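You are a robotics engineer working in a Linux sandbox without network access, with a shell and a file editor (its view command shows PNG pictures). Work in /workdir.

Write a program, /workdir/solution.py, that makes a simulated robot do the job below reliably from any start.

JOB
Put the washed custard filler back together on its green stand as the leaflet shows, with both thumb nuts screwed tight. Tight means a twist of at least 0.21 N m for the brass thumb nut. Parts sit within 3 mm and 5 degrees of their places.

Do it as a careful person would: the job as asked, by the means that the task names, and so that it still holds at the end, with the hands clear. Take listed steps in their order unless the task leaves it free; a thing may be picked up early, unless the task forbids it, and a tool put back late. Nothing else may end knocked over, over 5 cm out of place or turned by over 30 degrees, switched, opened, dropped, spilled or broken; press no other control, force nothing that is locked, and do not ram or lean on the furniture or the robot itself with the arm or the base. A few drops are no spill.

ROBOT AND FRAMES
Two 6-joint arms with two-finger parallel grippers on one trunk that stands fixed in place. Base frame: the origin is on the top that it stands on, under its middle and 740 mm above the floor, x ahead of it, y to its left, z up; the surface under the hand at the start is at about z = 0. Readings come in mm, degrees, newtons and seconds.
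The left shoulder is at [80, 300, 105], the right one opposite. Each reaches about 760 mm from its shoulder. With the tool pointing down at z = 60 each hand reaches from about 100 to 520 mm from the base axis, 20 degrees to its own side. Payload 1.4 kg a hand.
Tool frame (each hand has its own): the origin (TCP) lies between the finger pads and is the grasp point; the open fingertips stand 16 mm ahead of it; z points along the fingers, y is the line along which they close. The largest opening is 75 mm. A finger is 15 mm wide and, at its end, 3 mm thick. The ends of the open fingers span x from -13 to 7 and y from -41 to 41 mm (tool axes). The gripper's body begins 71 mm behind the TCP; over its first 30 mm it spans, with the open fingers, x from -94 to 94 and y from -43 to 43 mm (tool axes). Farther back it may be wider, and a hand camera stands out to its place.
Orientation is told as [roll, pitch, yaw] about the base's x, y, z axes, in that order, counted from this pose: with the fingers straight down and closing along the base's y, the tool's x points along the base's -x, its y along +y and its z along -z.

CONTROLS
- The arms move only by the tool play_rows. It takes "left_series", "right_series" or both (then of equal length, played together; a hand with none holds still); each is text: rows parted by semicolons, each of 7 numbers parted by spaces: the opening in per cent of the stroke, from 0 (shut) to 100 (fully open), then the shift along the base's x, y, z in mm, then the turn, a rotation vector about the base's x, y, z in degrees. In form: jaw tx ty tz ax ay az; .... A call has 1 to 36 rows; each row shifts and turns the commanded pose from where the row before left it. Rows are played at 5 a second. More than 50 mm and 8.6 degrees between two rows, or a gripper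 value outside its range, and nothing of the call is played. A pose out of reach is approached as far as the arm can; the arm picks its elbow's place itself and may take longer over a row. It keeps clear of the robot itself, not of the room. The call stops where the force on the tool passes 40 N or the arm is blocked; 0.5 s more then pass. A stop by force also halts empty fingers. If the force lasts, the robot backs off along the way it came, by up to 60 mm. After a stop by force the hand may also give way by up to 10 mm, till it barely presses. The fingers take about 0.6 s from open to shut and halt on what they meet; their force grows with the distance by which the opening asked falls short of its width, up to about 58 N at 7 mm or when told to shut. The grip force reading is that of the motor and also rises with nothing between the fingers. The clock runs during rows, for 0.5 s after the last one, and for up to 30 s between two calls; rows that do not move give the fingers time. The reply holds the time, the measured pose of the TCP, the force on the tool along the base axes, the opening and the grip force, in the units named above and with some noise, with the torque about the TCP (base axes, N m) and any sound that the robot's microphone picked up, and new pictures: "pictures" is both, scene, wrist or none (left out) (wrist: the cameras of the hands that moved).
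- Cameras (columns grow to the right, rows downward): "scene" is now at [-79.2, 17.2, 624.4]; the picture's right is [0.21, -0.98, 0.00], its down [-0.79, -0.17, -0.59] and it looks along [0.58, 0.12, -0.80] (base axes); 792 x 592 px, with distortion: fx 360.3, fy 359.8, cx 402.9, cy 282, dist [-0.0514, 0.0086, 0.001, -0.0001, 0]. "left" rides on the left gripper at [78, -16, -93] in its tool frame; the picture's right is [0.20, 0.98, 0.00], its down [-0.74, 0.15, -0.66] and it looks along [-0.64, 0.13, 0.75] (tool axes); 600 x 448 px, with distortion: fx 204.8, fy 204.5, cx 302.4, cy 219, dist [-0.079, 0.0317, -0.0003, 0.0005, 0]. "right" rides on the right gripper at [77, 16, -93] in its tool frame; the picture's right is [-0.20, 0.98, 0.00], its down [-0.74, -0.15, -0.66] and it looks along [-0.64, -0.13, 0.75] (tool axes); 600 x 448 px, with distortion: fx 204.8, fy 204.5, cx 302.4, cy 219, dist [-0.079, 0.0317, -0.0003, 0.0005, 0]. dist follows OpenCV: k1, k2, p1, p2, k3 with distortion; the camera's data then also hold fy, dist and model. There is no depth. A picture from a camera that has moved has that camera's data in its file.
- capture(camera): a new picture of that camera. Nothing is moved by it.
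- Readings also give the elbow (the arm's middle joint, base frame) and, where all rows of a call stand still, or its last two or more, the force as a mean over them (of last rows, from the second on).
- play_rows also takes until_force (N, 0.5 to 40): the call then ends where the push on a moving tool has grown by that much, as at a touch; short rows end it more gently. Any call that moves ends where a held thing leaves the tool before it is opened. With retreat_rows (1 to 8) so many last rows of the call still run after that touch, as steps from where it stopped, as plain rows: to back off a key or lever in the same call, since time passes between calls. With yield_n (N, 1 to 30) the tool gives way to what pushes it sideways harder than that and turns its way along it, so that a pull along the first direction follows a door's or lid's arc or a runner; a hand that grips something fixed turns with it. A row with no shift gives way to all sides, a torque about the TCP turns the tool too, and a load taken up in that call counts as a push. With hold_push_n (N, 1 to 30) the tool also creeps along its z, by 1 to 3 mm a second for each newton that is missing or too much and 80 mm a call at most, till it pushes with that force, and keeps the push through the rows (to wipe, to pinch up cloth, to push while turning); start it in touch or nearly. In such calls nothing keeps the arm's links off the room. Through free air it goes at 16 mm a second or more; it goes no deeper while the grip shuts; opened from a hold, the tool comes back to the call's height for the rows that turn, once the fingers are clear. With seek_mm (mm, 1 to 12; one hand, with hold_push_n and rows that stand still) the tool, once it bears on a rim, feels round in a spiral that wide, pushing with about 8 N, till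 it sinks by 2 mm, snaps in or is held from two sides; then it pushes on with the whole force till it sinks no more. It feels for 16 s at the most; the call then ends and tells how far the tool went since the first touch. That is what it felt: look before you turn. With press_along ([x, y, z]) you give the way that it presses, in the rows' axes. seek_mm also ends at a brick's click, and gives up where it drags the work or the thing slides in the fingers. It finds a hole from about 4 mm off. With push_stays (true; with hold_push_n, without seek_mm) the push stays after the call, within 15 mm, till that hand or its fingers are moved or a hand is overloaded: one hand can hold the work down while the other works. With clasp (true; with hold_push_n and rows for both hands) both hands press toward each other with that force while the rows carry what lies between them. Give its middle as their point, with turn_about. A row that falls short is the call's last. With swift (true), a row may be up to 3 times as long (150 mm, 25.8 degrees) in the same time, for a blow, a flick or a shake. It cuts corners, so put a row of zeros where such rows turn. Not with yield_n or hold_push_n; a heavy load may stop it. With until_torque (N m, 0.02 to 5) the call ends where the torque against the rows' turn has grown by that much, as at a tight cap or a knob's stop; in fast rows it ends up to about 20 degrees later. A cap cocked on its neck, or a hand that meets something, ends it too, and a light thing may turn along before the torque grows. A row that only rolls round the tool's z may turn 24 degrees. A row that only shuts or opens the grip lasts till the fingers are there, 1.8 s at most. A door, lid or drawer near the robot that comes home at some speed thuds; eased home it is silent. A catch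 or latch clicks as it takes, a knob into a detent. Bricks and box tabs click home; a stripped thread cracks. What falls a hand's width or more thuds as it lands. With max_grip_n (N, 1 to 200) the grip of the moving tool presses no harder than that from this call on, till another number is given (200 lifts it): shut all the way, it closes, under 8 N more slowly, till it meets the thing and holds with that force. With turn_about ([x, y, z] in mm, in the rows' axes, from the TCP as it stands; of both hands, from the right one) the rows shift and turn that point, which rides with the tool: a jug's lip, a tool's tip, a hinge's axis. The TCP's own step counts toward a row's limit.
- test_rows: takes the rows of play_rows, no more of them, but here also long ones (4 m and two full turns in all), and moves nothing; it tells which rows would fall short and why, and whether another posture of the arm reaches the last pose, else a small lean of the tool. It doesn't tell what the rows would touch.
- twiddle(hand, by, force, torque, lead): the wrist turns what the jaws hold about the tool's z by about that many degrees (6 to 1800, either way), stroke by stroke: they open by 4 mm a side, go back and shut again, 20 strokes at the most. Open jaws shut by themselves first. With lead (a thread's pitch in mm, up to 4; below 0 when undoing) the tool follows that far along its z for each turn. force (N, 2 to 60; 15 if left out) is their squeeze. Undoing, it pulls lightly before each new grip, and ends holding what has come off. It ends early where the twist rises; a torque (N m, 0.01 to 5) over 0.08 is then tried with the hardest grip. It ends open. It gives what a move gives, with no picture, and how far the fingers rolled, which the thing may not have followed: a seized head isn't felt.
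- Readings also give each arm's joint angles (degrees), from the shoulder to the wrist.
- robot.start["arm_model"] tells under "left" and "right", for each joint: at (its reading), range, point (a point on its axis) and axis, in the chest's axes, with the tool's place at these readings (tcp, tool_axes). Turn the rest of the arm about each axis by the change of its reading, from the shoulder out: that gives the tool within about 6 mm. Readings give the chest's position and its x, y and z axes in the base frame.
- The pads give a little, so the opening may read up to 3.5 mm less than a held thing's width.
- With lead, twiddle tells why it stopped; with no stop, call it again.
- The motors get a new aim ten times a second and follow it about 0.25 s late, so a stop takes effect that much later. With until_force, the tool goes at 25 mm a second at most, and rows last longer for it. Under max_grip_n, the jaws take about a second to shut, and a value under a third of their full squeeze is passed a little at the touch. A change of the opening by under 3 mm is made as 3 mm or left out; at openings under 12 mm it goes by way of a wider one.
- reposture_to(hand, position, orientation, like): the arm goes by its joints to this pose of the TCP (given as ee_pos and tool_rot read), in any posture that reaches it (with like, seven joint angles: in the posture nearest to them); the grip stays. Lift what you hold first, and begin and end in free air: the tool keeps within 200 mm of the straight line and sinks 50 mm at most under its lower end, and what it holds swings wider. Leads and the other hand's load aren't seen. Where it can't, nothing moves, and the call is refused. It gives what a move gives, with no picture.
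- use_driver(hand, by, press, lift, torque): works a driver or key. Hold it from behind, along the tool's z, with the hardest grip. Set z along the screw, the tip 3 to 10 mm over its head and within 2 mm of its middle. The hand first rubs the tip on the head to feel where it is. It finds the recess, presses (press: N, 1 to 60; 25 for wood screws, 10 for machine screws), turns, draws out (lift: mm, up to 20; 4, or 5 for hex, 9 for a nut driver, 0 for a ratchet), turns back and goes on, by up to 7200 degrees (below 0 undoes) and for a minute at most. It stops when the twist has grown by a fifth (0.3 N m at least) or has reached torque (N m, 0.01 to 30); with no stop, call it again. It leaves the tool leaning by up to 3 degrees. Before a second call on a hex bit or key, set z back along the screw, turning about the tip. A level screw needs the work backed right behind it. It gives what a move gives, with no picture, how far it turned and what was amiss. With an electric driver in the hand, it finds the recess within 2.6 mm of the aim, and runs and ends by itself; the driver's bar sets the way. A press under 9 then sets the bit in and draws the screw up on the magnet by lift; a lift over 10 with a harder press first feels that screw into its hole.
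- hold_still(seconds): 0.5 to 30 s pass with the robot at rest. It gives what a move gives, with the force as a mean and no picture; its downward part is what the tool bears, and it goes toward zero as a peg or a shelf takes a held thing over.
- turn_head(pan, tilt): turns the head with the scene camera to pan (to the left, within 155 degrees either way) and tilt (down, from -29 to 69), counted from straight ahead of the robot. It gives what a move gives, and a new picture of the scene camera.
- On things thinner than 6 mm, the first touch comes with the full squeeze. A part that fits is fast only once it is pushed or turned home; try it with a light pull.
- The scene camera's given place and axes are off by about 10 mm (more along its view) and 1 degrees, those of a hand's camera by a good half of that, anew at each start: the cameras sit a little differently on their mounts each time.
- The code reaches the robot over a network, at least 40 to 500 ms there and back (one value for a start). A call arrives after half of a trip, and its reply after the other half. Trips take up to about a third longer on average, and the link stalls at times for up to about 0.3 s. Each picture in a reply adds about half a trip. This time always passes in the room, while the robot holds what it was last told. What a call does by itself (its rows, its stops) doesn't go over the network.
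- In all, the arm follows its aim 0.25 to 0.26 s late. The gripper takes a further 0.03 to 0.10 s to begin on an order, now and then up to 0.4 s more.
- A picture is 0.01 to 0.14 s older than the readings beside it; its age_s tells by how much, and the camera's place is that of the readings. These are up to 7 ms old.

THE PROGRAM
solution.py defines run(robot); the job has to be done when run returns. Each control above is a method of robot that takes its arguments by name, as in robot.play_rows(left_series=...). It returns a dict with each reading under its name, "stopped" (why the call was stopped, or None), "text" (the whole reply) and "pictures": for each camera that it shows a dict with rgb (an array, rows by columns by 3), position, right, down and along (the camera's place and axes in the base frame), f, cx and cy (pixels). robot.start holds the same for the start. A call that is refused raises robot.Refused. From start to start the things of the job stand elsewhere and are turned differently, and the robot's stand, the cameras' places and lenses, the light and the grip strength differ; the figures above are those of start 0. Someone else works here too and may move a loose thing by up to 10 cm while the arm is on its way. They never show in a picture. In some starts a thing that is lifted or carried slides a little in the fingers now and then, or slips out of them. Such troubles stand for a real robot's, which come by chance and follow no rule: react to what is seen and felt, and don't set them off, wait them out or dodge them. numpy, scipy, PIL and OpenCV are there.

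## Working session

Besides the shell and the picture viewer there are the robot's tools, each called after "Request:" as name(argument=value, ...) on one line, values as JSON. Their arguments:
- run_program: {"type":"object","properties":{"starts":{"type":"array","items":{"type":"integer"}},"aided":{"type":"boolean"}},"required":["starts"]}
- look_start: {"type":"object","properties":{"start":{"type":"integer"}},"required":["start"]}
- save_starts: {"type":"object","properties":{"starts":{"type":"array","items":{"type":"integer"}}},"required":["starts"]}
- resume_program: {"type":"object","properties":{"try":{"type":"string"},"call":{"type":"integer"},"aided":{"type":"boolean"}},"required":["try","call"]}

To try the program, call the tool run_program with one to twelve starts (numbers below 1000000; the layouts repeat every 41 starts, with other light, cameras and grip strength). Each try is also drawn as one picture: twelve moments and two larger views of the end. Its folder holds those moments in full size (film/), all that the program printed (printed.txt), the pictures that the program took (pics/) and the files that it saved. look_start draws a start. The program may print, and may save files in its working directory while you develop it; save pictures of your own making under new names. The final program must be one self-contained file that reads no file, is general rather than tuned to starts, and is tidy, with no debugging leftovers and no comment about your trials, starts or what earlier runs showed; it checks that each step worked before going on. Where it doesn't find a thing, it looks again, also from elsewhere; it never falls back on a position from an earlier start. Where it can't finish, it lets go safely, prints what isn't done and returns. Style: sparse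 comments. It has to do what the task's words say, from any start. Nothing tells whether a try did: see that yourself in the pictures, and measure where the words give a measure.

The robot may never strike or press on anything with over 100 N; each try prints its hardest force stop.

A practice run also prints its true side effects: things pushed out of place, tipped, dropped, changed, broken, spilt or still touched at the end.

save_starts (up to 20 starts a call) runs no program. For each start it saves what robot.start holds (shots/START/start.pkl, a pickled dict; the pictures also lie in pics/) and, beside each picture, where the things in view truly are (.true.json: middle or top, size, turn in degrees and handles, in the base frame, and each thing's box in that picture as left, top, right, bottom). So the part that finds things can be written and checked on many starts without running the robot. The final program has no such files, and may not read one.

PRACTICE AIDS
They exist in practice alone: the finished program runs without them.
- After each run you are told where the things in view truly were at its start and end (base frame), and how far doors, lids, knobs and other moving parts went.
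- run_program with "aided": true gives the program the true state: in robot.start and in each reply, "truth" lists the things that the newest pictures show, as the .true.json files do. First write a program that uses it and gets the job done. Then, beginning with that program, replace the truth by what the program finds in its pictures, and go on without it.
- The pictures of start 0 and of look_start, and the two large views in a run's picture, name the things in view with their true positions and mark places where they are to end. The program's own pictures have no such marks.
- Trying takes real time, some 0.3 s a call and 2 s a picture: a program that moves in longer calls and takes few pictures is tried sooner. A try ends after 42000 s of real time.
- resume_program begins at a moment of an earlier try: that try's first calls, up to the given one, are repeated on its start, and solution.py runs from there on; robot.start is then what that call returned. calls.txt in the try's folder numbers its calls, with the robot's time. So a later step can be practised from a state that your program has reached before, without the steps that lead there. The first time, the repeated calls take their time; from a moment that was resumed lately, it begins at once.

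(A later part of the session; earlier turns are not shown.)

```bash
cd /workdir && cat src/p6_plan.py
```

```text
# ---------------------------------------------------------------- planning

PARK = np.array([0., -55., 110., 65., 90., 0.])
# Width in the fingers, how low they reach on it, their squeeze, and the height of its foot where it
# meets its guides, where it is let go and where it sits.
Fit = namedtuple('Fit', 'width reach squeeze entry release seat')
FITS = {
    'gasket': Fit(52, -3, 30, STUD_TOP, 85, SHELF), 'nozzle': Fit(32, 37.5, 25, 84, 73, 48),
    'valve': Fit(18, 24.5, 25, 99, 88, 77.3), 'barrel': Fit(43, 38, 22, 99, 84, 84),
    'plate': Fit(52, -4, 200, STUD_TOP, 146, 146), 'nut': Fit(28, 3.5, 30, STUD_TOP, 159.5, 159.5),
    'piston': Fit(16, 46, 40, 152, 118.6, 118.6), 'bar': Fit(28, 2.5, 50, 205.6, 188.1, 188.1),
}
CLAMPED, PITCH = 152, 1.25
TILTS = (10, 17, 24, 31, 38, 45, 53)
LEAN = 8


def parked(arm):
    return abs(arm.angles() - PARK).max() < 8


def facing(yaw, tilt, roll=0):
    return about(2, yaw) @ about(1, -tilt) @ about(0, roll) @ FLIP


def tip_depth(R):
    """How far the finger ends reach below the pads' middle."""
    return -min((R @ ([x, 0, z] - PAD))[2] for z, xs, _ in FINGER[:3] for x in xs)


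def holding(kind, yaw, tilt, along=0):
    """The tool's pose in a part's own frame."""
    R = facing(yaw, tilt)
    return pose([0, along, FITS[kind].reach + min(tip_depth(R), 11.5)] - R @ PAD, R)


def width(kind, grip):
    """The width between the pads of a part whose pose in the tool's frame is grip."""
    return 18 if kind == 'bar' and abs(grip[1, 2]) > .7 else FITS[kind].width


class Planner:
    def __init__(self, world, arm, skip=(), other_at=None):
        self.world, self.arm = world, arm
        bodies = world.obstacles(arm, skip, other_at)
        self.obstacles, self.for_upper = Obstacles(bodies), Obstacles([b for b in bodies if b[0] is not PEDESTAL])
        self.for_load = Obstacles([body[:2] for body in bodies])

    def gap(self, q, opening, enough=25., fingers_up=0., load=True):
        arm = self.arm
        tips, *rest, upper, fore, wrist = arm.bodies(q, opening)
        hand = [(tips[0], shifted(tips[1], fingers_up * UP)), *rest, wrist]
        least = self.for_upper.gap([upper], self.obstacles.gap([*hand, fore], enough), False)
        if load and arm.held:
            hand.append((arm.held.shape, tips[1] @ arm.grip))
            least = self.for_load.gap(hand[-1:], least)
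        return Obstacles([(*upper, 14)]).gap(hand, least, False)

    def passable(self, stops, margin, ends):
        arm = self.arm
        path = np.vstack([np.linspace(a, b, int(abs(b - a).max() / 2.5) + 2)[1:] for a, b in zip(stops, stops[1:])])
        tips = np.array([forward(arm.side, q)[:3, 3] for q in (stops[0], *path)])
        along = np.cumsum(length(np.diff(tips, axis=0)))
        need = np.minimum(margin, np.minimum(ends[0] + .2 * along, ends[1] + .2 * (along[-1] - along)) - 2)
        return all(self.gap(path[k], arm.span(), need[k] + 1) >= need[k] for k in RNG.permutation(len(path)))

    def route(self, goal, margin=25.):
        arm = self.arm
        start = arm.angles()
        ends = [self.gap(q, arm.span(), margin) for q in (start, goal)]
        options = [[start, goal]]
        for k in range(240):
            raised = np.zeros((2, 6))
            raised[:, 1:4] = RNG.uniform([-45, -35, -20], [5, 30, 15], (2, 3)) * (k + 12) / 150
            raised[:, 4:] = RNG.normal(0, k / 12, (2, 2))
            between = np.array([RNG.uniform(0, .15), RNG.uniform(.85, 1)] if k % 3 else [RNG.uniform(.1, .9)])
            vias = start + np.outer(between, goal - start) + raised[:len(between)]
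            options.append([start, *arm.within(vias), goal])
        options.sort(key=lambda stops: length(np.diff(stops, axis=0) * [1, 1, 1, .6, .5, .3]).sum())
        for allowed in (margin, margin / 2, 6):
            for stops in options:
                if self.passable(stops, allowed, ends):
                    return stops
        raise Trouble(f'no free way for the {arm.name} arm')

    def vantage(self, points, earlier=(), margin=35., distances=(150, 360)):
        """A posture from which the hand's camera sees most of the points, unlike the earlier ones."""
        arm, world = self.arm, self.world
        middle, mount = points.mean(0), world.calibration.mount(arm.side)
        outward, tools = heading(arm.outward(middle)), []
        for yaw, tilt, roll, x, y, far in RNG.uniform((-100, -35, -45, -.6, -.8, distances[0]),
                                                      (100, 50, 45, .6, -.2, distances[1]), (3000, 6)):
            R, ray = facing(outward + yaw, tilt, roll), np.array([x, y, 1])
            tools.append(pose(middle - R @ apply(mount, far * ray / length(ray)), R))
        tools = np.array(tools)
        qs = arm.solve(tools)
        usable = (arm.room(qs) > 4) & (tools[:, 2, 3] > 125)
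        view, ranked = View(world.robot.start['pictures'][arm.name], pose()), []
        around = [body for body in world.bodies(stand=False) if body[0].high[2] > 100]
        for M, q in zip(tools[usable][:200], qs[usable]):
            view.pose, view.bodies = M @ mount, arm.hand(M, arm.opening)[:2] + around
            novelty = min([length((q - other) * [1.5, 1.5, 1.5, 1.5, 1, .6]) for other in earlier] + [90])
            score = view.shows(points).mean() + novelty / 200 - length(view.pose[:3, 3] - middle) / 800
            ranked.append((score, tuple(q)))
        for _, q in sorted(ranked, reverse=True):
            if self.gap(np.array(q), arm.opening, margin + 1) > margin:
                return np.array(q)
        raise Trouble(f'the {arm.name} hand has nowhere to look from')

    def strain(self, tools, rise, kind=None):
        """How awkward each tool pose is, with room to rise from it; inf where out of reach."""
        arm, raised = self.arm, tools + pose(rise * UP) - pose()
        q = arm.solve(tools)
        low, high = arm.room(q), arm.room(arm.solve(raised))
        leaning = arm.room(arm.solve(arm.leaned(raised, LEAN, PAD, kind in STRIPS)))
        cost = (14 - np.minimum(low, high)).clip(0, 30) + abs(q[:, 4] - 90) / 5 + abs(q[:, 5]) / 20
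        return np.where((low > 2) & (np.maximum(high, leaning) > 2), cost + 12 * (high < 2), np.inf)

    def crowding(self, M, opening, rise, kind=None):
        """How tight it is round the hand on its way up from M; inf where it would touch."""
        least = 16.
        for z in np.linspace(0, rise, int(rise / 25) + 2):
            q = self.arm.solve(self.arm.eased(shifted(M, z * UP), LEAN, PAD, kind in STRIPS))
            least = self.gap(q, opening, least, 7., False)
            if not least >= 4:
                return np.inf
        return 120 * (1 / least - 1 / 16)

    def best(self, tools, opening, rise, kind=None, extra=0.):
        """Cost and index of the best of these tool poses."""
        costs, found = self.strain(tools, rise, kind) + extra, (np.inf, None)
        for k in np.argsort(costs):
            if costs[k] >= found[0] - 2:
                break
            cost = costs[k] + self.crowding(tools[k], opening, rise, kind)
            if cost < found[0]:
                found = cost, k
        return found

    def setting(self, kind, grip, places, rise):
        """Cost and index of the best of these poses for a part that is held so."""
        return self.best(places @ inverse(grip), width(kind, grip) + 12, rise, kind)


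@lru_cache(maxsize=None)
def strip_holds(kind):
    shape, holds = SHAPES[kind], []
    offsets = {'gasket': (12, 30, 48, 66), 'plate': (12, 28, 44), 'bar': (15, 30, 44, 58)}[kind]
    for tilt, along, yaw, roll in product((-38, -35, -31, -24, -17, 0, 28, 35, *TILTS),
                                          (0, *offsets, *np.negative(offsets)), (-90, 90), (0, -90, 90)):
        M = pose(shape.centre, about(1, roll)) @ pose(-shape.centre) @ holding(kind, yaw, tilt, along)
        hand = [(palm(1), M), (camera(1), M), (camera(-1), M)]
        if (kind == 'bar' or not roll) and Obstacles([(shape, pose())]).gap(hand, 7, False) > 6:
            holds.append((abs(tilt) + abs(along) / (2 if kind == 'plate' else 5), M))
    return holds


def grasps(part):
    """Families of tool poses on a part, each with a cost; one family holds it the same way."""
    kind, M = part.kind, part.pose
    if kind in STRIPS:
        families = [(cost, [hold]) for cost, hold in strip_holds(kind)]
    elif abs(M[2, 2]) > .9:
        families = [(abs(tilt) + 15 * (tilt < 10), [holding(kind, yaw, tilt + 180 * (M[2, 2] < 0))
                                                    for yaw in range(0, 360, 15)])
                    for tilt in (-38, -31, -22, -12, 0, *TILTS)]
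    else:
        families = [(abs(tilt), [holding(kind, heading(M[2, :2]) + yaw, tilt) for yaw in (0, -15, 15, 180, 165, 195)])
                    for tilt in range(-130, 131, 10)]
    for cost, holds in families:
        tools = M @ np.array(holds)
        sunk = np.array([1.2 + tip_depth(T[:3, :3]) - apply(T, PAD)[2] for T in tools]).clip(0)
        tools[:, 2, 3] += sunk
        usable = (sunk < 10) & (tools[:, 2, 2] < -.5)
        for failed in part.failed:
            usable &= abs(tools - failed)[:, :3, :3].max((1, 2)) > .2
        if usable.any():
            yield cost, tools[usable]


def settings(kind, seat):
    """The poses in which a part sits equally well."""
    return np.array([seat @ pose(R=about(2, yaw)) for yaw in range(0, 360, 180 if kind in STRIPS else 15)])


def plan_move(world, part, places, rise, arms=None):
    """Cost, arm and grasp of the best way to bring the part to one of the places."""
    kind, found = part.kind, (np.inf, None, None)
    for arm in arms or world.arms:
        planner, options = Planner(world, arm, [part], PARK), []
        for cost, tools in grasps(part):
            bound = cost + planner.strain(tools, 40, kind).min()
            if bound < found[0]:
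                ends = places @ inverse(part.pose) @ tools[0]
                options.append((bound + planner.strain(ends, rise, kind).min(), cost, tools))
        for bound, cost, tools in sorted(options, key=lambda option: option[0]):
            if bound >= found[0] - 2:
                break
            pick, k = planner.best(tools, width(kind, inverse(tools[0]) @ part.pose) + 18, 40, kind)
            if k is not None:
                cost += pick + planner.setting(kind, inverse(tools[k]) @ part.pose, places, rise)[0]
                if cost < found[0]:
                    found = cost, arm, tools[k]
    return found


def rests(world, part):
    """Free places to put a part down, the handiest first; each is a set of like poses."""
    kind, shape = part.kind, part.shape
    things = Obstacles([(MAST, pose()), *(body for body in world.bodies([part]) if body[0] is not RAILS)])
    if kind in STRIPS and 'rails' in world.fixtures:
        for yaw, y, x in product((0, -20, 20), (0, -20, 20), (-90, -50, 0, 50)):
            M = world.fixtures['rails'][1] @ pose([x, y, RAILS.high[2]], about(2, yaw))
            if things.gap([(shape, M)], 21, False) > 20:
                yield settings(kind, M)
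    things, spots = Obstacles([(MAST, pose()), *world.bodies([part])]), []
    for x, y in product(range(150, 520, 25), range(-300, int(world.bound) - 80, 25)):
        room = things.gap([(DOT, pose([x, y, 10]))], 90, False)
        if room > 50:
            spots.append((length([x - 280, y]) / 6 - room, x, y))
    taken = []
    for _, x, y in sorted(spots):
        if len(taken) < 8 and all(length([x - a, y - b]) > 70 for a, b in taken):
            taken.append((x, y))
    for tilt, (x, y) in product(ATTITUDES[kind][:1 if kind in STRIPS else 2], taken):
        for yaw in range(0, 360, 30) if tilt or kind in STRIPS else [0]:
            M = pose([x, y, 0], about(2, yaw)) @ lying(kind, tilt)
            if (tilt or kind != 'valve') and things.gap([(shape, M)], 21, False) > 20:
                yield settings(kind, M)


def onward(world, part, stops, places, rise):
    """Whether the part could be brought to one of the places if it were put down at these stops."""
    state = part.pose, part.arm, part.failed
    part.pose, part.arm, part.failed = stops[0], None, []
    cost = plan_move(world, part, places, rise)[0]
    part.pose, part.arm, part.failed = state
    return cost < np.inf


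def plan_strokes(world, arm, nut, seat):
    """Sweep, tilt and starting yaw of the widest clockwise stroke that the arm can give a nut on this seat.
    Sweeps are whole facets of the knurl, so that a new grip does not turn the nut."""
    planner, found = Planner(world, arm, [nut], PARK), (0, 0, 0)
    for tilt in TILTS[:6]:
        tools = np.array([seat @ holding('nut', yaw, tilt) for yaw in range(0, -360, -5)])
        low, high = arm.solve(tools), arm.solve(tools + pose(8 * UP) - pose())
        ok = np.minimum(arm.room(low), arm.room(high)) > 4
        ok[ok] = [planner.gap(q, FITS['nut'].width + 14, 8, 7., False) > 7 for q in low[ok]]
        run = best = 0
        for k, free in enumerate(np.tile(ok, 2)):
            run = (run + 5) * free
            if run > best:
                best, middle = run, run / 2 - 2.5 - 5 * k
        sweep = min((best - 5) // 30 * 30, 120)
        if sweep > found[0]:
            found = sweep, tilt, middle + sweep / 2
    return found
```

```bash
cd /workdir && sed -n 1,270p src/p7_job.py
```

```text
# ---------------------------------------------------------------- moving and looking

class Lost(Trouble):
    pass


class Worker:
    """Takes the arms through free air, one at a time, and finds things."""

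    def __init__(self, robot):
        self.robot, self.world = robot, World(robot)
        self.arms, self.calibration = self.world.arms, self.world.calibration

    def holds(self, arm):
        return arm.held is not None and abs(arm.opening + 1.5 - width(arm.held.kind, arm.grip)) < 6

    def check_hold(self, arm):
        if arm.held and not self.holds(arm):
            raise Lost(f'the {arm.held.kind} is not in the fingers')

    def move(self, arm, path, **options):
        ran = arm.follow(path, **options)
        self.check_hold(arm)
        if not ran:
            raise Trouble(f'the {arm.name} arm was stopped: {arm.reply["stopped"] or "out of reach"}')

    def travel(self, arm, goal, margin=25., **options):
        if not arm.room(goal) > -3:
            raise Trouble('a place is out of reach')
        if abs(goal - arm.angles()).max() > .3:
            self.move(arm, arm.swing(Planner(self.world, arm).route(goal, margin)), **options)

    def slide(self, arm, M, step=8., **options):
        self.move(arm, arm.straight(arm.tool(), M, step), **options)

    def hover(self, arm, M, tolerance):
        self.travel(arm, arm.run_up(arm.eased(shifted(M, 6 * UP), 2 * LEAN))[0], 15)
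        arm.settle(arm.eased(M, 2 * LEAN), tolerance, tries=2, picture=True)

    def rise(self, arm, height, kind=None, **options):
        for up in np.linspace(height, 5, 5):
            M = arm.eased(shifted(arm.tool(), up * UP), LEAN + up / 6, PAD, kind in STRIPS)
            if arm.room(arm.solve(M)) > -1:
                arm.shift(M, 6, **options)
                break
        self.check_hold(arm)

    def park(self, arm):
        if not parked(arm):
            self.travel(arm, PARK)

    def take_turn(self, arm):
        self.park(self.arms[arm is self.arms[0]])

    def overview(self, pan=8, tilt=53):
        reply = self.robot.turn_head(pan=pan, tilt=tilt)
        for arm in self.arms:
            arm.read(reply)
        return self.world.scene_view(reply['pictures']['scene'])

    def look(self, arm):
        view = self.world.wrist_view(arm)
        in_sight = visible_edges(self.world.prepare(view, stand=False), STAND, self.calibration.stand())[2] > .25
        view.gauged = in_sight and self.world.gauge(view)
        return view

    def peek(self, arm, points, earlier, margin=25., **options):
        """Looks at the points from a new side."""
        self.take_turn(arm)
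        earlier.append(Planner(self.world, arm).vantage(points, earlier, margin + 5, **options))
        self.travel(arm, earlier[-1], margin, picture=True)
        return self.look(arm)

    def outlooks(self, near):
        """Views of the table from more and more places, those near a point first."""
        for arm in self.arms:
            if not parked(arm):
                yield self.look(arm)
                self.park(arm)
        for pan, tilt in (8, 53), (40, 58), (-25, 58):
            yield self.overview(pan, tilt)
        regions = [(130, 500), (130, 100), (130, -450), *product((300, 500), (520, 300, 80, -140, -360))]
        for x, y in sorted(regions, key=lambda region: length(region - near[:2])):
            try:
                yield self.peek(self.arms[y < 0], box((x - 90, x, x + 90), (y - 100, y, y + 100), [15]), [], 35,
                                distances=(220, 400))
            except Trouble as trouble:
                print(trouble)

    def seek(self, enough):
        """Looks for missing parts till enough of them are known."""
        world = self.world
        if not enough():
            near = [part.middle() for part in world.parts if part.doubted] or [np.array([200, 500])]
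            for view in self.outlooks(near[-1]):
                world.scan(view)
                if enough():
                    break
        return enough()

    def survey(self):
        """Finds the stand, gauges both arms on it, and then finds the parts."""
        world = self.world
        for arm in self.arms:
            world.gauge_gripper(arm)
        world.find_stand(world.scene_view(self.robot.start['pictures']['scene']))
        for arm in self.arms:
            self.move(arm, arm.swing([arm.angles(), arm.angles() - [0, 30, 0, 0, 0, 0], PARK]))
        for pan in 8, 30, -15:
            view = self.overview(pan)
            if world.has_stand and world.gauge(view) or world.find_stand(view):
                break
        else:
            raise Trouble('the stand is not to be seen')
        world.find_leaflet(view)
        world.scan(view)
        points = apply(self.calibration.stand(), [*box((-55, 55), (-140, 0, 140), [8]), *box([0], STUDS, (SHELF, STUD_TOP))])
        views = []
        for arm in self.arms:
            tried, good = [], 0
            while good < 5 and len(tried) < 9:
                try:
                    views.append(self.peek(arm, points, tried, 45 if good < 2 else 25))
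                    good += views[-1].gauged
                except Trouble as trouble:
                    print(trouble)
                    tried.append(arm.angles())
            self.park(arm)
        world.parts, world.fixtures = [], {}
        view = self.overview()
        world.gauge(view)
        world.find_leaflet(view)
        world.scan(view)
        for view in views:
            world.review(view)
            world.scan(view)
        self.seek(lambda: not world.missing())


# ---------------------------------------------------------------- the job

STEPS = {'gasket': (0,), 'nozzle': STATIONS, 'valve': STATIONS, 'barrel': STATIONS, 'plate': (0,), 'nut': STUDS,
         'piston': STATIONS, 'bar': (0,)}
GUIDES = {'gasket': STUDS, 'plate': STUDS, 'bar': STATIONS}
# For a tight fit: the opening of the fingers, and where their ends bear on the part.
PRESSES = {'nozzle': (17, (0, 0, 51)), 'piston': (26, (0, 0, 42.5)), 'bar': (14, (0, 0, 18))}
GIVE = .19
TWIST = .5


class Screwer:
    """Turns a nut that sits on its stud, stroke by stroke."""

    def __init__(self, job, nut):
        self.job, self.nut = job, nut
        seat = job.calibration.stand() @ pose([0, nut.seat[1, 3], CLAMPED])
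        plans = [(arm, *plan_strokes(job.world, arm, nut, seat)) for arm in job.arms]
        self.arm, self.sweep, self.tilt, self.yaw = max(plans, key=lambda p: p[1] and p[1] + 35 * (not parked(p[0])))
        if not self.sweep:
            raise Trouble('a nut cannot be turned')
        arm = self.arm
        job.take_turn(arm)
        arm.jaw = FITS['nut'].width + 14
        job.hover(arm, self.at(0, 20), 1.2)
        job.look(arm)
        arm.shift(self.at(0), 3)

    def at(self, angle, higher=0.):
        _, y, z = self.nut.seat[:3, 3]
        place = pose([0, y, max(z - PITCH * angle / 360, CLAMPED) + higher])
        return self.job.calibration.stand() @ place @ holding('nut', self.yaw - angle, self.tilt)

    def arc(self, start, end):
        angles = np.linspace(start, end, int(abs(end - start) / 7) + 2)[1:]
        return self.arm.solve(np.array([self.at(angle) for angle in angles]))

    def angle(self):
        return max(-offset(self.arm.tool(), self.at(0))[5], 0)

    def grip(self, force):
        arm = self.arm
        if self.angle() > 8:
            self.job.move(arm, self.arc(self.angle(), 0))
        arm.play(still=6, jaws=[0] * 6, max_grip_n=force)
        if abs(arm.opening + 1.5 - FITS['nut'].width) > 5:
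            raise Trouble('the nut is not between the fingers')

    def let_go(self):
        angle = self.angle()
        self.arm.set_jaw(FITS['nut'].width + 14)
        self.nut.seat = shifted(self.nut.seat, -PITCH * angle / 360 * UP)
        return angle

    def run_down(self, lowest):
        """Turns lightly till the nut is so low or bears; tells whether it bears."""
        arm, bears = self.arm, False
        while not bears and self.nut.seat[2, 3] > lowest + .08:
            self.grip(25)
            end = min(self.sweep, (self.nut.seat[2, 3] - lowest) / PITCH * 360)
            arm.play(arm.aims(self.arc(0, end), 1)[0], 1, until_torque=.15)
            bears = 'torque' in str(arm.reply['stopped']) or arm.moment[2] > .22 or self.angle() < end / 4
            if bears:
                arm.relax()
            self.let_go()
        return bears

    def tighten(self):
        """Turns with the full grip till the twist is reached; returns how far that took."""
        arm, turned = self.arm, 0.
        while turned < 720:
            self.grip(200)
            aim, twist, most = 0., 0., 0.
            while aim < self.sweep and twist < TWIST and twist > most - .15:
                aim += 2 if twist > .2 else 5
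                arm.play(arm.aims(self.arc(aim - 1, aim), 1)[0], 1)
                twist = arm.moment[2]
                most = max(most, twist)
            arm.relax()
            turned += max(self.let_go(), 1)
            if most > .8 * TWIST:
                return turned
            turned += 30
        raise Trouble('a nut does not come tight')

    def leave(self):
        self.job.rise(self.arm, 26, picture=True)


class Job(Worker):
    def __init__(self, robot):
        super().__init__(robot)
        self.clamped = False

    def free(self, kind):
        taken = [part.seat[1, 3] for part in self.world.parts if part.kind == kind and part.home]
        return [y for y in STEPS[kind] if y not in taken]

    def loose(self, kind):
        return [part for part in self.world.parts if part.kind == kind and part.seat is None and not part.doubted]

    def goal(self, kind, y):
        """The poses in which a part can be let go at a station, and how far it comes down onto them."""
        fit = FITS[kind]
        return self.calibration.stand() @ settings(kind, pose([0, y, fit.release])), fit.entry - fit.release + 12

    def above(self, arm, M, height):
        """Joint angles that put the tool over M at a height, leaning outward as far as that takes."""
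        planner = Planner(self.world, arm)
        for more, higher in product(range(0, 50, 5), (0, 25, 60, -25)):
            q = arm.solve(arm.leaned(shifted(M, (height + higher - M[2, 3]) * UP)[None], more, PAD, False)[0])
            if arm.room(q) > 0 and planner.gap(q, arm.jaw) > 8:
                return q
        raise Trouble('no room over the place')

    def sight(self, arm, part, sigma):
        view = self.look(arm)
        if not (self.world.refine(view, part, sigma) or self.world.refine(view, part, 14)):
            self.world.doubt(part)
            raise Trouble(f'the {part.kind} is not where it was')
        return view

    def pick(self, part, places, rise):
        """Takes a loose part so that it can be brought to one of the places; returns the arm."""
        world, kind = self.world, part.kind
        _, arm, grasp = plan_move(world, part, places, rise)
        self.take_turn(arm)
        arm.jaw = FITS[kind].width + 18
        part.failed.append(grasp)
```

```bash
cd /workdir && sed -n 271,540p src/p7_job.py; cat src/dev.py src/x0.py build.py
```

```text
        self.travel(arm, self.above(arm, grasp, max(125, grasp[2, 3] + part.over(grasp) + 45)), picture=True)
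        part.failed.pop()
        view = self.sight(arm, part, 8)
        world.review(view)
        world.scan(view)
        grasp = plan_move(world, part, places, rise, [arm])[2]
        if grasp is None:
            raise Trouble(f'the {kind} cannot be taken as planned')
        part.failed.append(grasp)
        hold = inverse(part.pose) @ grasp
        arm.jaw = width(kind, inverse(hold)) + 18
        self.hover(arm, shifted(grasp, (part.over(grasp) + 15) * UP), 1.8)
        self.sight(arm, part, 2)
        if length(offset(part.pose @ hold, grasp)) > 12:
            part.failed.pop()
            raise Trouble(f'the {kind} has shifted')
        grasp = part.pose @ hold
        self.slide(arm, shifted(grasp, 6 * UP), 5, still=0)
        arm.settle(grasp, .9, tries=3)
        arm.play(still=6, jaws=[0] * 6, max_grip_n=FITS[kind].squeeze)
        arm.held, arm.grip, part.arm = part, inverse(arm.tool()) @ part.pose, arm
        arm.grip[1, 3] -= apply(arm.grip @ hold, PAD)[1]
        arm.taken, part.origin = arm.grip, part.pose
        self.check_hold(arm)
        self.rise(arm, 40, kind)
        part.failed = []
        return arm

    def release(self, arm):
        part = arm.held
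        part.pose = arm.tool() @ arm.grip
        arm.relax()
        arm.set_jaw(width(part.kind, arm.grip) + 12)
        part.arm = arm.held = None
        self.rise(arm, max(part.over(arm.tool()), 0) + 22, part.kind, picture=True)

    def put_down(self, arm, choices):
        """Sets the held part down at the first of these places that its grip allows."""
        part, planner = arm.held, Planner(self.world, arm)
        for stops in choices:
            k = planner.setting(part.kind, arm.grip, stops, 40)[1]
            if k is not None:
                M = stops[k] @ inverse(arm.grip)
                self.hover(arm, shifted(M, 28 * UP), 1.)
                arm.shift(shifted(M, -2 * UP), 3)
                self.release(arm)
                part.pose, part.seen_from = stops[k], np.inf
                return
        raise Trouble(f'no place to put the {part.kind} down')

    def relay(self, part, y):
        """Moves a part to where it can be taken in a way that suits its place."""
        for stops in rests(self.world, part):
            if plan_move(self.world, part, stops, 40)[1] and onward(self.world, part, stops, *self.goal(part.kind, y)):
                arm = self.pick(part, stops, 40)
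                return self.put_down(arm, chain([stops], rests(self.world, part)))
        part.failed = []
        self.world.doubt(part)
        raise Trouble(f'no way to bring the {part.kind}')

    def aimed(self, arm, seat, height, aside=(0, 0)):
        """The tool's pose that holds the part over its seat with its foot at a height."""
        M = self.calibration.stand() @ shifted(seat, [*aside, height - seat[2, 3]]) @ inverse(arm.grip)
        return arm.eased(M, LEAN + 2, arm.grip[:3, 3], arm.held.kind in STRIPS)

    def foot(self, arm):
        return inverse(self.calibration.stand()) @ arm.tool() @ arm.grip

    def inspect(self, arm):
        seen = self.world.weigh(self.look(arm), arm)
        self.check_hold(arm)
        return seen

    def enter(self, arm, seat, depth=7.):
        """Starts the held part on its guides, trying round about where it meets a rim."""
        kind = arm.held.kind
        entry, guides = FITS[kind].entry, box([0], GUIDES.get(kind, [0]), [0])
        self.travel(arm, arm.solve(self.aimed(arm, seat, entry + 14)), picture=True)
        self.inspect(arm)
        for aside in (0, 0), (0, 0), (1.2, 0), (-1.2, 0), (0, 1.2), (0, -1.2), (2, 2), (-2, -2), (2, -2), (-2, 2):
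            for _ in range(3):
                arm.settle(self.aimed(arm, seat, entry + 4, aside), .6, apply(arm.grip, guides))
                self.inspect(arm)
                if length((apply(self.foot(arm), guides) - apply(seat, guides))[:, :2] - aside).max() < .9:
                    break
            arm.shift(self.aimed(arm, seat, entry - depth, aside))
            self.check_hold(arm)
            if apply(self.foot(arm), guides)[:, 2].max() < entry - depth / 2:
                return
            arm.shift(self.aimed(arm, seat, entry + 8, aside), 4)
        raise Trouble(f'the {kind} does not go in')

    def push(self, arm, home, most=30):
        """Pushes down to the tool pose home, harder while nothing gives; tells whether it got there."""
        force = 4
        left = arm.tool()[2, 3] - home[2, 3]
        while force <= most:
            path = arm.solve(np.array([shifted(home, max(left - ahead, 0) * UP) for ahead in (2, 3, 4)]))
            arm.play(arm.aims(path, [force - 2, force - 1, force])[0], 1)
            before, left = left, arm.tool()[2, 3] - home[2, 3] + GIVE * max(force - 10, 0)
            if left > before - 1:
                if left < (1.2 if force > 8 else 0):
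                    return True
                force += 4
        return False

    def press(self, arm, part, seat):
        """Pushes a tight part home with the ends of the fingers."""
        arm.jaw, point = PRESSES[part.kind]
        place = self.calibration.stand() @ shifted(seat, (part.seat[2, 3] - seat[2, 3]) * UP) @ pose(point)
        tools = np.array([place @ pose(R=facing(yaw, tilt)) @ pose([-4, 0, -15.5])
                          for tilt in TILTS for yaw in range(0, 360, 15)])
        k = Planner(self.world, arm, [part]).best(tools, arm.jaw, 20, extra=np.repeat(TILTS, 24) * 2)[1]
        if k is None:
            raise Trouble(f'the {part.kind} cannot be pressed')
        self.hover(arm, shifted(tools[k], (part.over(tools[k]) + 8) * UP), 1.5)
        arm.settle(shifted(tools[k], 3 * UP), .8, tries=2)
        self.push(arm, shifted(tools[k], (seat[2, 3] - part.seat[2, 3]) * UP), 34)
        arm.relax()
        self.rise(arm, part.over(tools[k]) + 30, picture=True)

    def on_seat(self, arm, part, seat):
        """How far the part stands above its seat, by up to three looks; None if it is not there."""
        view, tried, heights = self.look(arm), [arm.angles()], []
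        while True:
            found = self.world.seated(view, part, seat, 25)
            heights += [] if found is None else [found[2, 3] - seat[2, 3]]
            if heights and (heights[-1] < 1.8 or part.kind in PRESSES) or len(tried) == 3:
                return min(heights, default=None)
            view = self.peek(arm, apply(self.calibration.stand() @ seat, part.shape.corners), tried, 15,
                             distances=(130, 220))

    def verify(self, arm, part):
        """Makes sure that a part which was let go at its station is home."""
        seat = shifted(part.seat, (FITS[part.kind].seat - part.seat[2, 3]) * UP)
        for presses in range(3):
            proud = self.on_seat(arm, part, seat)
            if proud is None:
                self.world.doubt(part)
                raise Trouble(f'the {part.kind} is not in its place')
            if proud < (1.8 if part.kind in PRESSES and not presses else 2.8):
                part.seat, part.home = seat, True
                return
            part.seat = shifted(seat, proud * UP)
            if part.kind not in PRESSES:
                part.pose, part.seat = self.calibration.stand() @ part.seat, None
                break
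            self.press(arm, part, seat)
        raise Trouble(f'the {part.kind} is not right down')

    def mount(self, arm, stations):
        """Puts the held part on the first of the stations that its grip allows."""
        part, fit = arm.held, FITS[arm.held.kind]
        for y in stations:
            k = Planner(self.world, arm).setting(part.kind, arm.grip, *self.goal(part.kind, y))[1]
            if k is not None:
                break
        else:
            return self.put_down(arm, chain(rests(self.world, part), [part.origin[None]]))
        seat = settings(part.kind, pose([0, y, fit.seat]))[k]
        try:
            self.enter(arm, seat)
            if part.kind in ('piston', 'bar'):
                self.push(arm, self.aimed(arm, seat, fit.seat))
            else:
                arm.shift(self.aimed(arm, seat, fit.release), 3)
        except Lost as lost:
            print(lost)
        part.seat = seat
        self.release(arm)
        self.verify(arm, part)

    def install(self, kind):
        """Does the next thing that brings a part of this kind nearer its place."""
        world, free = self.world, self.free(kind)
        for arm in self.arms:
            if arm.held:
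                return self.mount(arm, free)
        for part in world.parts:
            if part.seat is not None and not part.home:
                return self.verify(min(self.arms, key=parked), part)
        if not self.seek(lambda: self.loose(kind)):
            raise Trouble(f'a {kind} is not to be found')
        loose = self.loose(kind)
        costs = {(part, y): plan_move(world, part, *self.goal(kind, y))[0] for part in loose for y in free}
        order = min(permutations(free), key=lambda ys: sum(min(costs[pair], 200) for pair in zip(loose, ys)))
        part, y = min(zip(loose, order), key=costs.get)
        if costs[part, y] == np.inf:
            return self.relay(part, y)
        self.mount(self.pick(part, *self.goal(kind, y)), [y, *free])

    def clamp(self):
        """Screws both nuts down evenly, since one alone would tip the plate, and tightens them in turn."""
        nuts = [part for part in self.world.parts if part.kind == 'nut' and part.home]
        for nut, lowest in zip(nuts, (CLAMPED + .4, CLAMPED - 2)):
            screwer = Screwer(self, nut)
            screwer.run_down(lowest)
            screwer.leave()
        for count in range(8):
            screwer = Screwer(self, nuts[count % 2])
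            turned = screwer.tighten()
            screwer.leave()
            if count > 1 and turned < 15:
                self.clamped = True
                return
        raise Trouble('the nuts keep turning')

    def recover(self):
        """Frees the hands after something went wrong."""
        for arm in self.arms:
            if not parked(arm):
                arm.relax()
                if arm.held and not self.holds(arm):
                    part = arm.held
                    self.release(arm)
                    self.world.doubt(part)
                    continue
                if not arm.held and arm.jaw < arm.opening - 3:
                    arm.set_jaw(min(arm.opening + 14, 75))
                if Planner(self.world, arm).gap(arm.angles(), arm.opening) < 12:
                    self.rise(arm, 35, arm.held and arm.held.kind)

    def persist(self, action, done, tries):
        troubled = False
        for _ in range(tries):
            try:
                if troubled:
                    self.recover()
                troubled = False
                action()
            except (Trouble, self.robot.Refused) as trouble:
                print(trouble)
                troubled = True
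            if done():
                return
        raise Trouble('too many tries have failed')

    def fill(self, kind):
        self.persist(lambda: self.install(kind), lambda: not self.free(kind), 6 + 3 * len(STEPS[kind]))
        if kind == 'nut':
            self.persist(self.clamp, lambda: self.clamped, 4)

    def withdraw(self):
        for arm in self.arms:
            if arm.held:
                self.put_down(arm, chain([arm.held.origin[None]], rests(self.world, arm.held)))
            self.park(arm)

    def undone(self):
        left = [f'{len(self.free(kind))} x {kind} not in place' for kind in STEPS if self.free(kind)]
        return left + ['nuts not tight'] * (not self.clamped)


def run(robot):
    job = Job(robot)
    try:
        job.survey()
        for kind in STEPS:
            job.fill(kind)
    except (Trouble, robot.Refused) as trouble:
        print('Giving up:', trouble)
    try:
        job.persist(job.withdraw, lambda: all(map(parked, job.arms)), 3)
    except Trouble:
        print('Not done: the hands are not clear')
    print('Not done: ' + ', '.join(job.undone()) if job.undone() else 'The filler is together and both nuts are tight.')


# ---- dev hooks
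import pickle, time, os, sys
np.set_printoptions(precision=2, suppress=True, linewidth=190)
REC = []
def draw(view, items, scale=1.5):
    im = cv2.resize(np.uint8(view.image[..., ::-1].clip(0, 255)), None, fx=scale, fy=scale, interpolation=cv2.INTER_CUBIC)
    for shape, M, col in items:
        for u in (view.project(visible_edges(view, shape, M)[0]) + .5) * scale - .5:
            if 0 <= u[0] < im.shape[1] - 1 and 0 <= u[1] < im.shape[0] - 1: im[int(round(u[1])), int(round(u[0]))] = col
    return im
class Spy:
    def __init__(s, robot, calls=0): s.truth = []; s.r, s.start, s.Refused, s.calls, s.t, s.pics = robot, robot.start, robot.Refused, calls, 0, 0
    def note(s, T):
        s.truth = T
        with open('truth.pkl', 'ab') as f: pickle.dump((s.calls, s.pics, T), f)
    def __getattr__(s, name):
        if name.startswith('_'): raise AttributeError(name)
        def call(**kw):
            r = getattr(s.r, name)(**kw); s.calls += 1; s.t = r.get('time_s', s.t); s.pics += bool(r.get('pictures'))
            if r.get('truth'): s.note(r['truth'])
            if r.get('stopped') and 'torque' not in r['stopped'] or any('reach' in k or 'sound' in k or 'heard' in k for k in r): say('!!', name, r.get('stopped'), {k: str(v)[:100] for k, v in r.items() if 'reach' in k or 'sound' in k or 'heard' in k})
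            return r
        return call
SPY = None
import builtins, re, traceback
def say(*a):
    with open('log.txt', 'a') as f: builtins.print('[%d %.0fs p%d]' % (SPY.calls, SPY.t, SPY.pics), *a, file=f)
    if ECHO: builtins.print(*a)
ECHO = False
def print(*a):
    say('>>', *a); REC.append('%d %s' % (SPY.calls, ' '.join(map(str, a))[:70]))
def keep(tag, view, **more):
    d = dict(tag=tag, image=np.uint8(view.image.clip(0, 255).round()), raw=view.raw, pose=view.pose, focal=view.focal, middle=view.middle, lens=view.lens, call=SPY.calls, truth=SPY.truth, **more)
    d.pop('image'); os.makedirs('v', exist_ok=True); pickle.dump(d, open('v/%03d_%s.pkl' % (SPY.pics, tag), 'wb'))
def snap(tag, view, items):
    os.makedirs('o', exist_ok=True); cv2.imwrite('o/%03d_%s.jpg' % (SPY.pics, tag), draw(view, items), [1, 93])
_vi = View.__init__
def vi(s, picture, *a): _vi(s, picture, *a); s.raw = np.asarray(picture['rgb'])
View.__init__ = vi
_g = World.gauge
def g(s, view):
    before = inverse(view.eye(s.calibration.x)) @ s.calibration.stand(); ok = _g(s, view); M = s.calibration.stand()
    if VERBOSE or not ok: say('gauge', ok, np.array(quality([view], STAND, M)), 'jump', offset(view.pose @ before, M), 'stand', M[:2, 3], round(heading(M[:3, 0]), 2))
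    snap('stand', view, [(STAND, M, (0, 255, 255))]); return ok
World.gauge = g
_r = World.refine
def r(s, view, part, sigma):
    before = part.pose; ok = _r(s, view, part, sigma)
    if sigma != 6 and (VERBOSE or not ok): say('refine', part.kind, ok, np.array(quality([view], part.shape, part.pose)), 'at', part.pose[:3, 3], 'lean %.1f' % lean(part.pose), 'jump', offset(part.pose, before))
    if sigma != 6: snap(part.kind, view, [(part.shape, part.pose, (0, 255, 255))]); keep(part.kind, view, M=part.pose)
    return ok
World.refine = r
_s = Arm.settle
def st(s, M, *a, **k):
    n = SPY.calls; ok = _s(s, M, *a, **k)
    if VERBOSE: say('settle', ok, SPY.calls - n, offset(s.tool(), M))
    return ok
Arm.settle = st
_w = World.weigh
def wg(s, view, arm):
    g0 = arm.grip; ok = _w(s, view, arm); M = view.pose @ inverse(s.calibration.mount(arm.side)) @ arm.grip; F = inverse(s.calibration.stand()) @ M
    if VERBOSE or not ok: say('weigh', arm.held.kind, ok, np.array(quality([view], arm.held.shape, M)), 'jump', offset(arm.grip, g0), 'foot', F[:3, 3], 'up', np.degrees(F[:2, 2]))
    snap('held', view, [(arm.held.shape, M, (0, 255, 255))]); keep('held_' + arm.held.kind, view, M=M, tool=M @ inverse(arm.grip), opening=arm.opening, side=arm.side); return ok
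World.weigh = wg
_se = World.seated
def se(s, view, part, seat, proud):
    r = _se(s, view, part, seat, proud); M = s.calibration.stand() @ (seat if r is None else r)
    if VERBOSE: say('   q', np.array(quality([view], part.shape, M)))
    snap('seat', view, [(part.shape, M, (0, 255, 255))]); keep('seat_' + part.kind, view, M=M, S=s.calibration.stand()); return r
World.seated = se
_p = Arm.play
def pl(s, aims=(), still=0, **k):
    ok = _p(s, aims, still, **k)
    with open('plays.pkl', 'ab') as f: pickle.dump(dict(call=SPY.calls, side=s.side, aim=s.aim, q=s.q, force=s.force, moment=s.moment, lag=s.lag.copy(), held=s.held and s.held.kind, ok=ok, still=still), f)
    if VERBOSE and (s.held or 'max_grip_n' in k):
        F = inverse(s.calibration.stand()) @ s.tool() @ s.grip if s.held else s.tool()
        say('   play', s.name[0], 'foot' if s.held else 'tool', F[:3, 3], np.degrees(F[:2, 2]).round(1), 'yaw %.1f' % heading(F[:3, 0]), 'pull', s.pull().round(1), 'F', s.force, 'op', s.opening, s.reply[s.name + '_grasp_force'])
    return ok
Arm.play = pl
_pm = plan_move
def plan_move(world, part, places, rise, arms=None):
    t = time.process_time(); r = _pm(world, part, places, rise, arms)
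    if VERBOSE and arms: say('plan', part.kind, part.pose[:2, 3].round(), 'cost %.0f' % r[0], '' if r[1] is None else (r[1].name, r[1].solve(r[2]).round(), holdinfo(part, r[2])), '%.1fs' % (time.process_time() - t))
    return r
def holdinfo(part, T):
    H = inverse(part.pose) @ T; t = np.degrees(np.arctan2(-H[2, 0], -H[2, 2]))
    return '%.0f' % t + ('/%.0f' % apply(H, PAD)[1] if part.kind in STRIPS else '') + 'f' * bool(abs(H[2, 1]) > .7)
VERBOSE = True
def inventory(w): say('parts', [(p.kind, *p.pose[:3, 3].round().astype(int).tolist(), round(float(p.match), 1)) for p in w.parts], 'missing', w.missing(), list(w.fixtures))
def checkpoint(job, tag):
    w = job.world
    d = dict(clamped=job.clamped, calls=SPY.calls, pics=SPY.pics, cal=job.calibration.__dict__, has=w.has_stand, bound=w.bound, start=job.robot.start,
             parts=[{k: (v.name if k == 'arm' and v else v) for k, v in p.__dict__.items() if k != 'shape'} for p in w.parts], fixtures={k: v[1] for k, v in w.fixtures.items()},
             arms=[{k: v for k, v in a.__dict__.items() if k not in ('robot', 'calibration', 'held', 'reply')} for a in job.arms])
    pickle.dump(d, open('ck_%s.pkl' % tag, 'wb')); say('checkpoint', tag)
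def restore(robot, path):
    global SPY
    d = pickle.load(open(path, 'rb')); SPY = Spy(robot, d['calls']); SPY.pics = d['pics']; SPY.start = d['start']; job = Job(SPY); w = job.world
    job.calibration.__dict__.update(d['cal']); w.has_stand, w.bound = d['has'], d['bound']; w.fixtures = {k: (dict(rails=RAILS, leaflet=LEAFLET)[k], M) for k, M in d['fixtures'].items()}
    for a, e in zip(job.arms, d['arms']): a.sent = forward(a.side, e['aim']); a.__dict__.update(e); a.reply = {}
    for e in d['parts']:
        p = Part(e['kind'], e['pose']); p.__dict__.update(e); w.parts.append(p)
        if p.arm: p.arm = [a for a in job.arms if a.name == p.arm][0]; p.arm.held = p
    job.clamped = d.get('clamped', False); w.ready = 1
    return job
def fresh(robot):
    global SPY
    SPY = Spy(robot); return Job(SPY)
def truths(job, name='', zmin=-99):
    T = {(t['name'].split()[-1], *[round(v, 1) for v in t['centre']], round(t['tilt'])) for a in job.arms for t in a.reply.get('truth', []) if name in t['name'] and t['centre'][2] > zmin}
    return sorted(T)
def logged(cls, name, show=lambda a, r: r):
    f = getattr(cls, name)
    def w(*a, **k):
        r = f(*a, **k); say(name, show(a, r)); return r
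    setattr(cls, name, w)
logged(Job, 'on_seat', lambda a, r: (a[2].kind, float(a[3][1, 3]), r if r is None else round(float(r), 1)))
logged(Job, 'push'); logged(Screwer, 'run_down', lambda a, r: (r, a[0].arm.name, a[0].sweep, a[0].tilt, a[0].nut.seat[2, 3].round(2))); logged(Screwer, 'tighten', lambda a, r: round(r))
logged(Job, 'pick', lambda a, r: (a[1].kind, r.name, a[1].origin[:3, 3].round().tolist(), holdinfo(Part(a[1].kind, r.grip), pose())))
logged(Job, 'put_down'); 
_ad = World.adopt
def ad(s, part):
    if getattr(s, 'ready', 0): say('adopt', part.kind, part.middle().round(), 'lean %.0f match %.2f' % (lean(part.pose), part.match))
    _ad(s, part)
World.adopt = ad
_sc = World.scan
def sc(s, view):
    m = s.missing(); t = time.process_time(); _sc(s, view)
    if m:
        say('scan', 'head' if view.blurred else 'hand', m, '->', s.missing(), '%.1fs' % (time.process_time() - t))
        snap('scan', s.prepare(view, s.parts), [(p.shape, p.pose, (0, 0, 255) if p.doubted else (0, 255, 255)) for p in s.parts]); keep('scan', view, blurred=view.blurred)
World.scan = sc
_su = Worker.survey
def su(s):
    if not getattr(s.world, 'ready', 0): _su(s); inventory(s.world); checkpoint(s, 'ready'); s.world.ready = 1
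Worker.survey = su
_fi = Job.fill
def fi(s, kind):
    if s.free(kind) or kind == 'nut' and not s.clamped: _fi(s, kind); checkpoint(s, kind)
    if kind == UNTIL: raise Trouble('until')
Job.fill = fi
UNTIL = None
_run, _Job = run, Job
def whole(job):
    global Job
    Job = lambda robot: job
    try: _run(SPY)
    except Exception: say(traceback.format_exc()); REC.append(traceback.format_exc()[-300:])
    builtins.print(' | '.join(REC)[-900:], 'cpu %.0f' % time.process_time())

def run(robot):
    global VERBOSE
    VERBOSE = False
    whole(fresh(robot))
import glob,sys
parts=sorted(glob.glob('/workdir/src/p*.py'))
src=''.join(open(p).read() for p in parts)
open('/workdir/lib.py','w').write(src)
extra=''.join(open('/workdir/src/'+f).read() for f in sys.argv[1:] if f!='-')
if sys.argv[1:]: open('/workdir/solution.py','w').write(src+extra)
```

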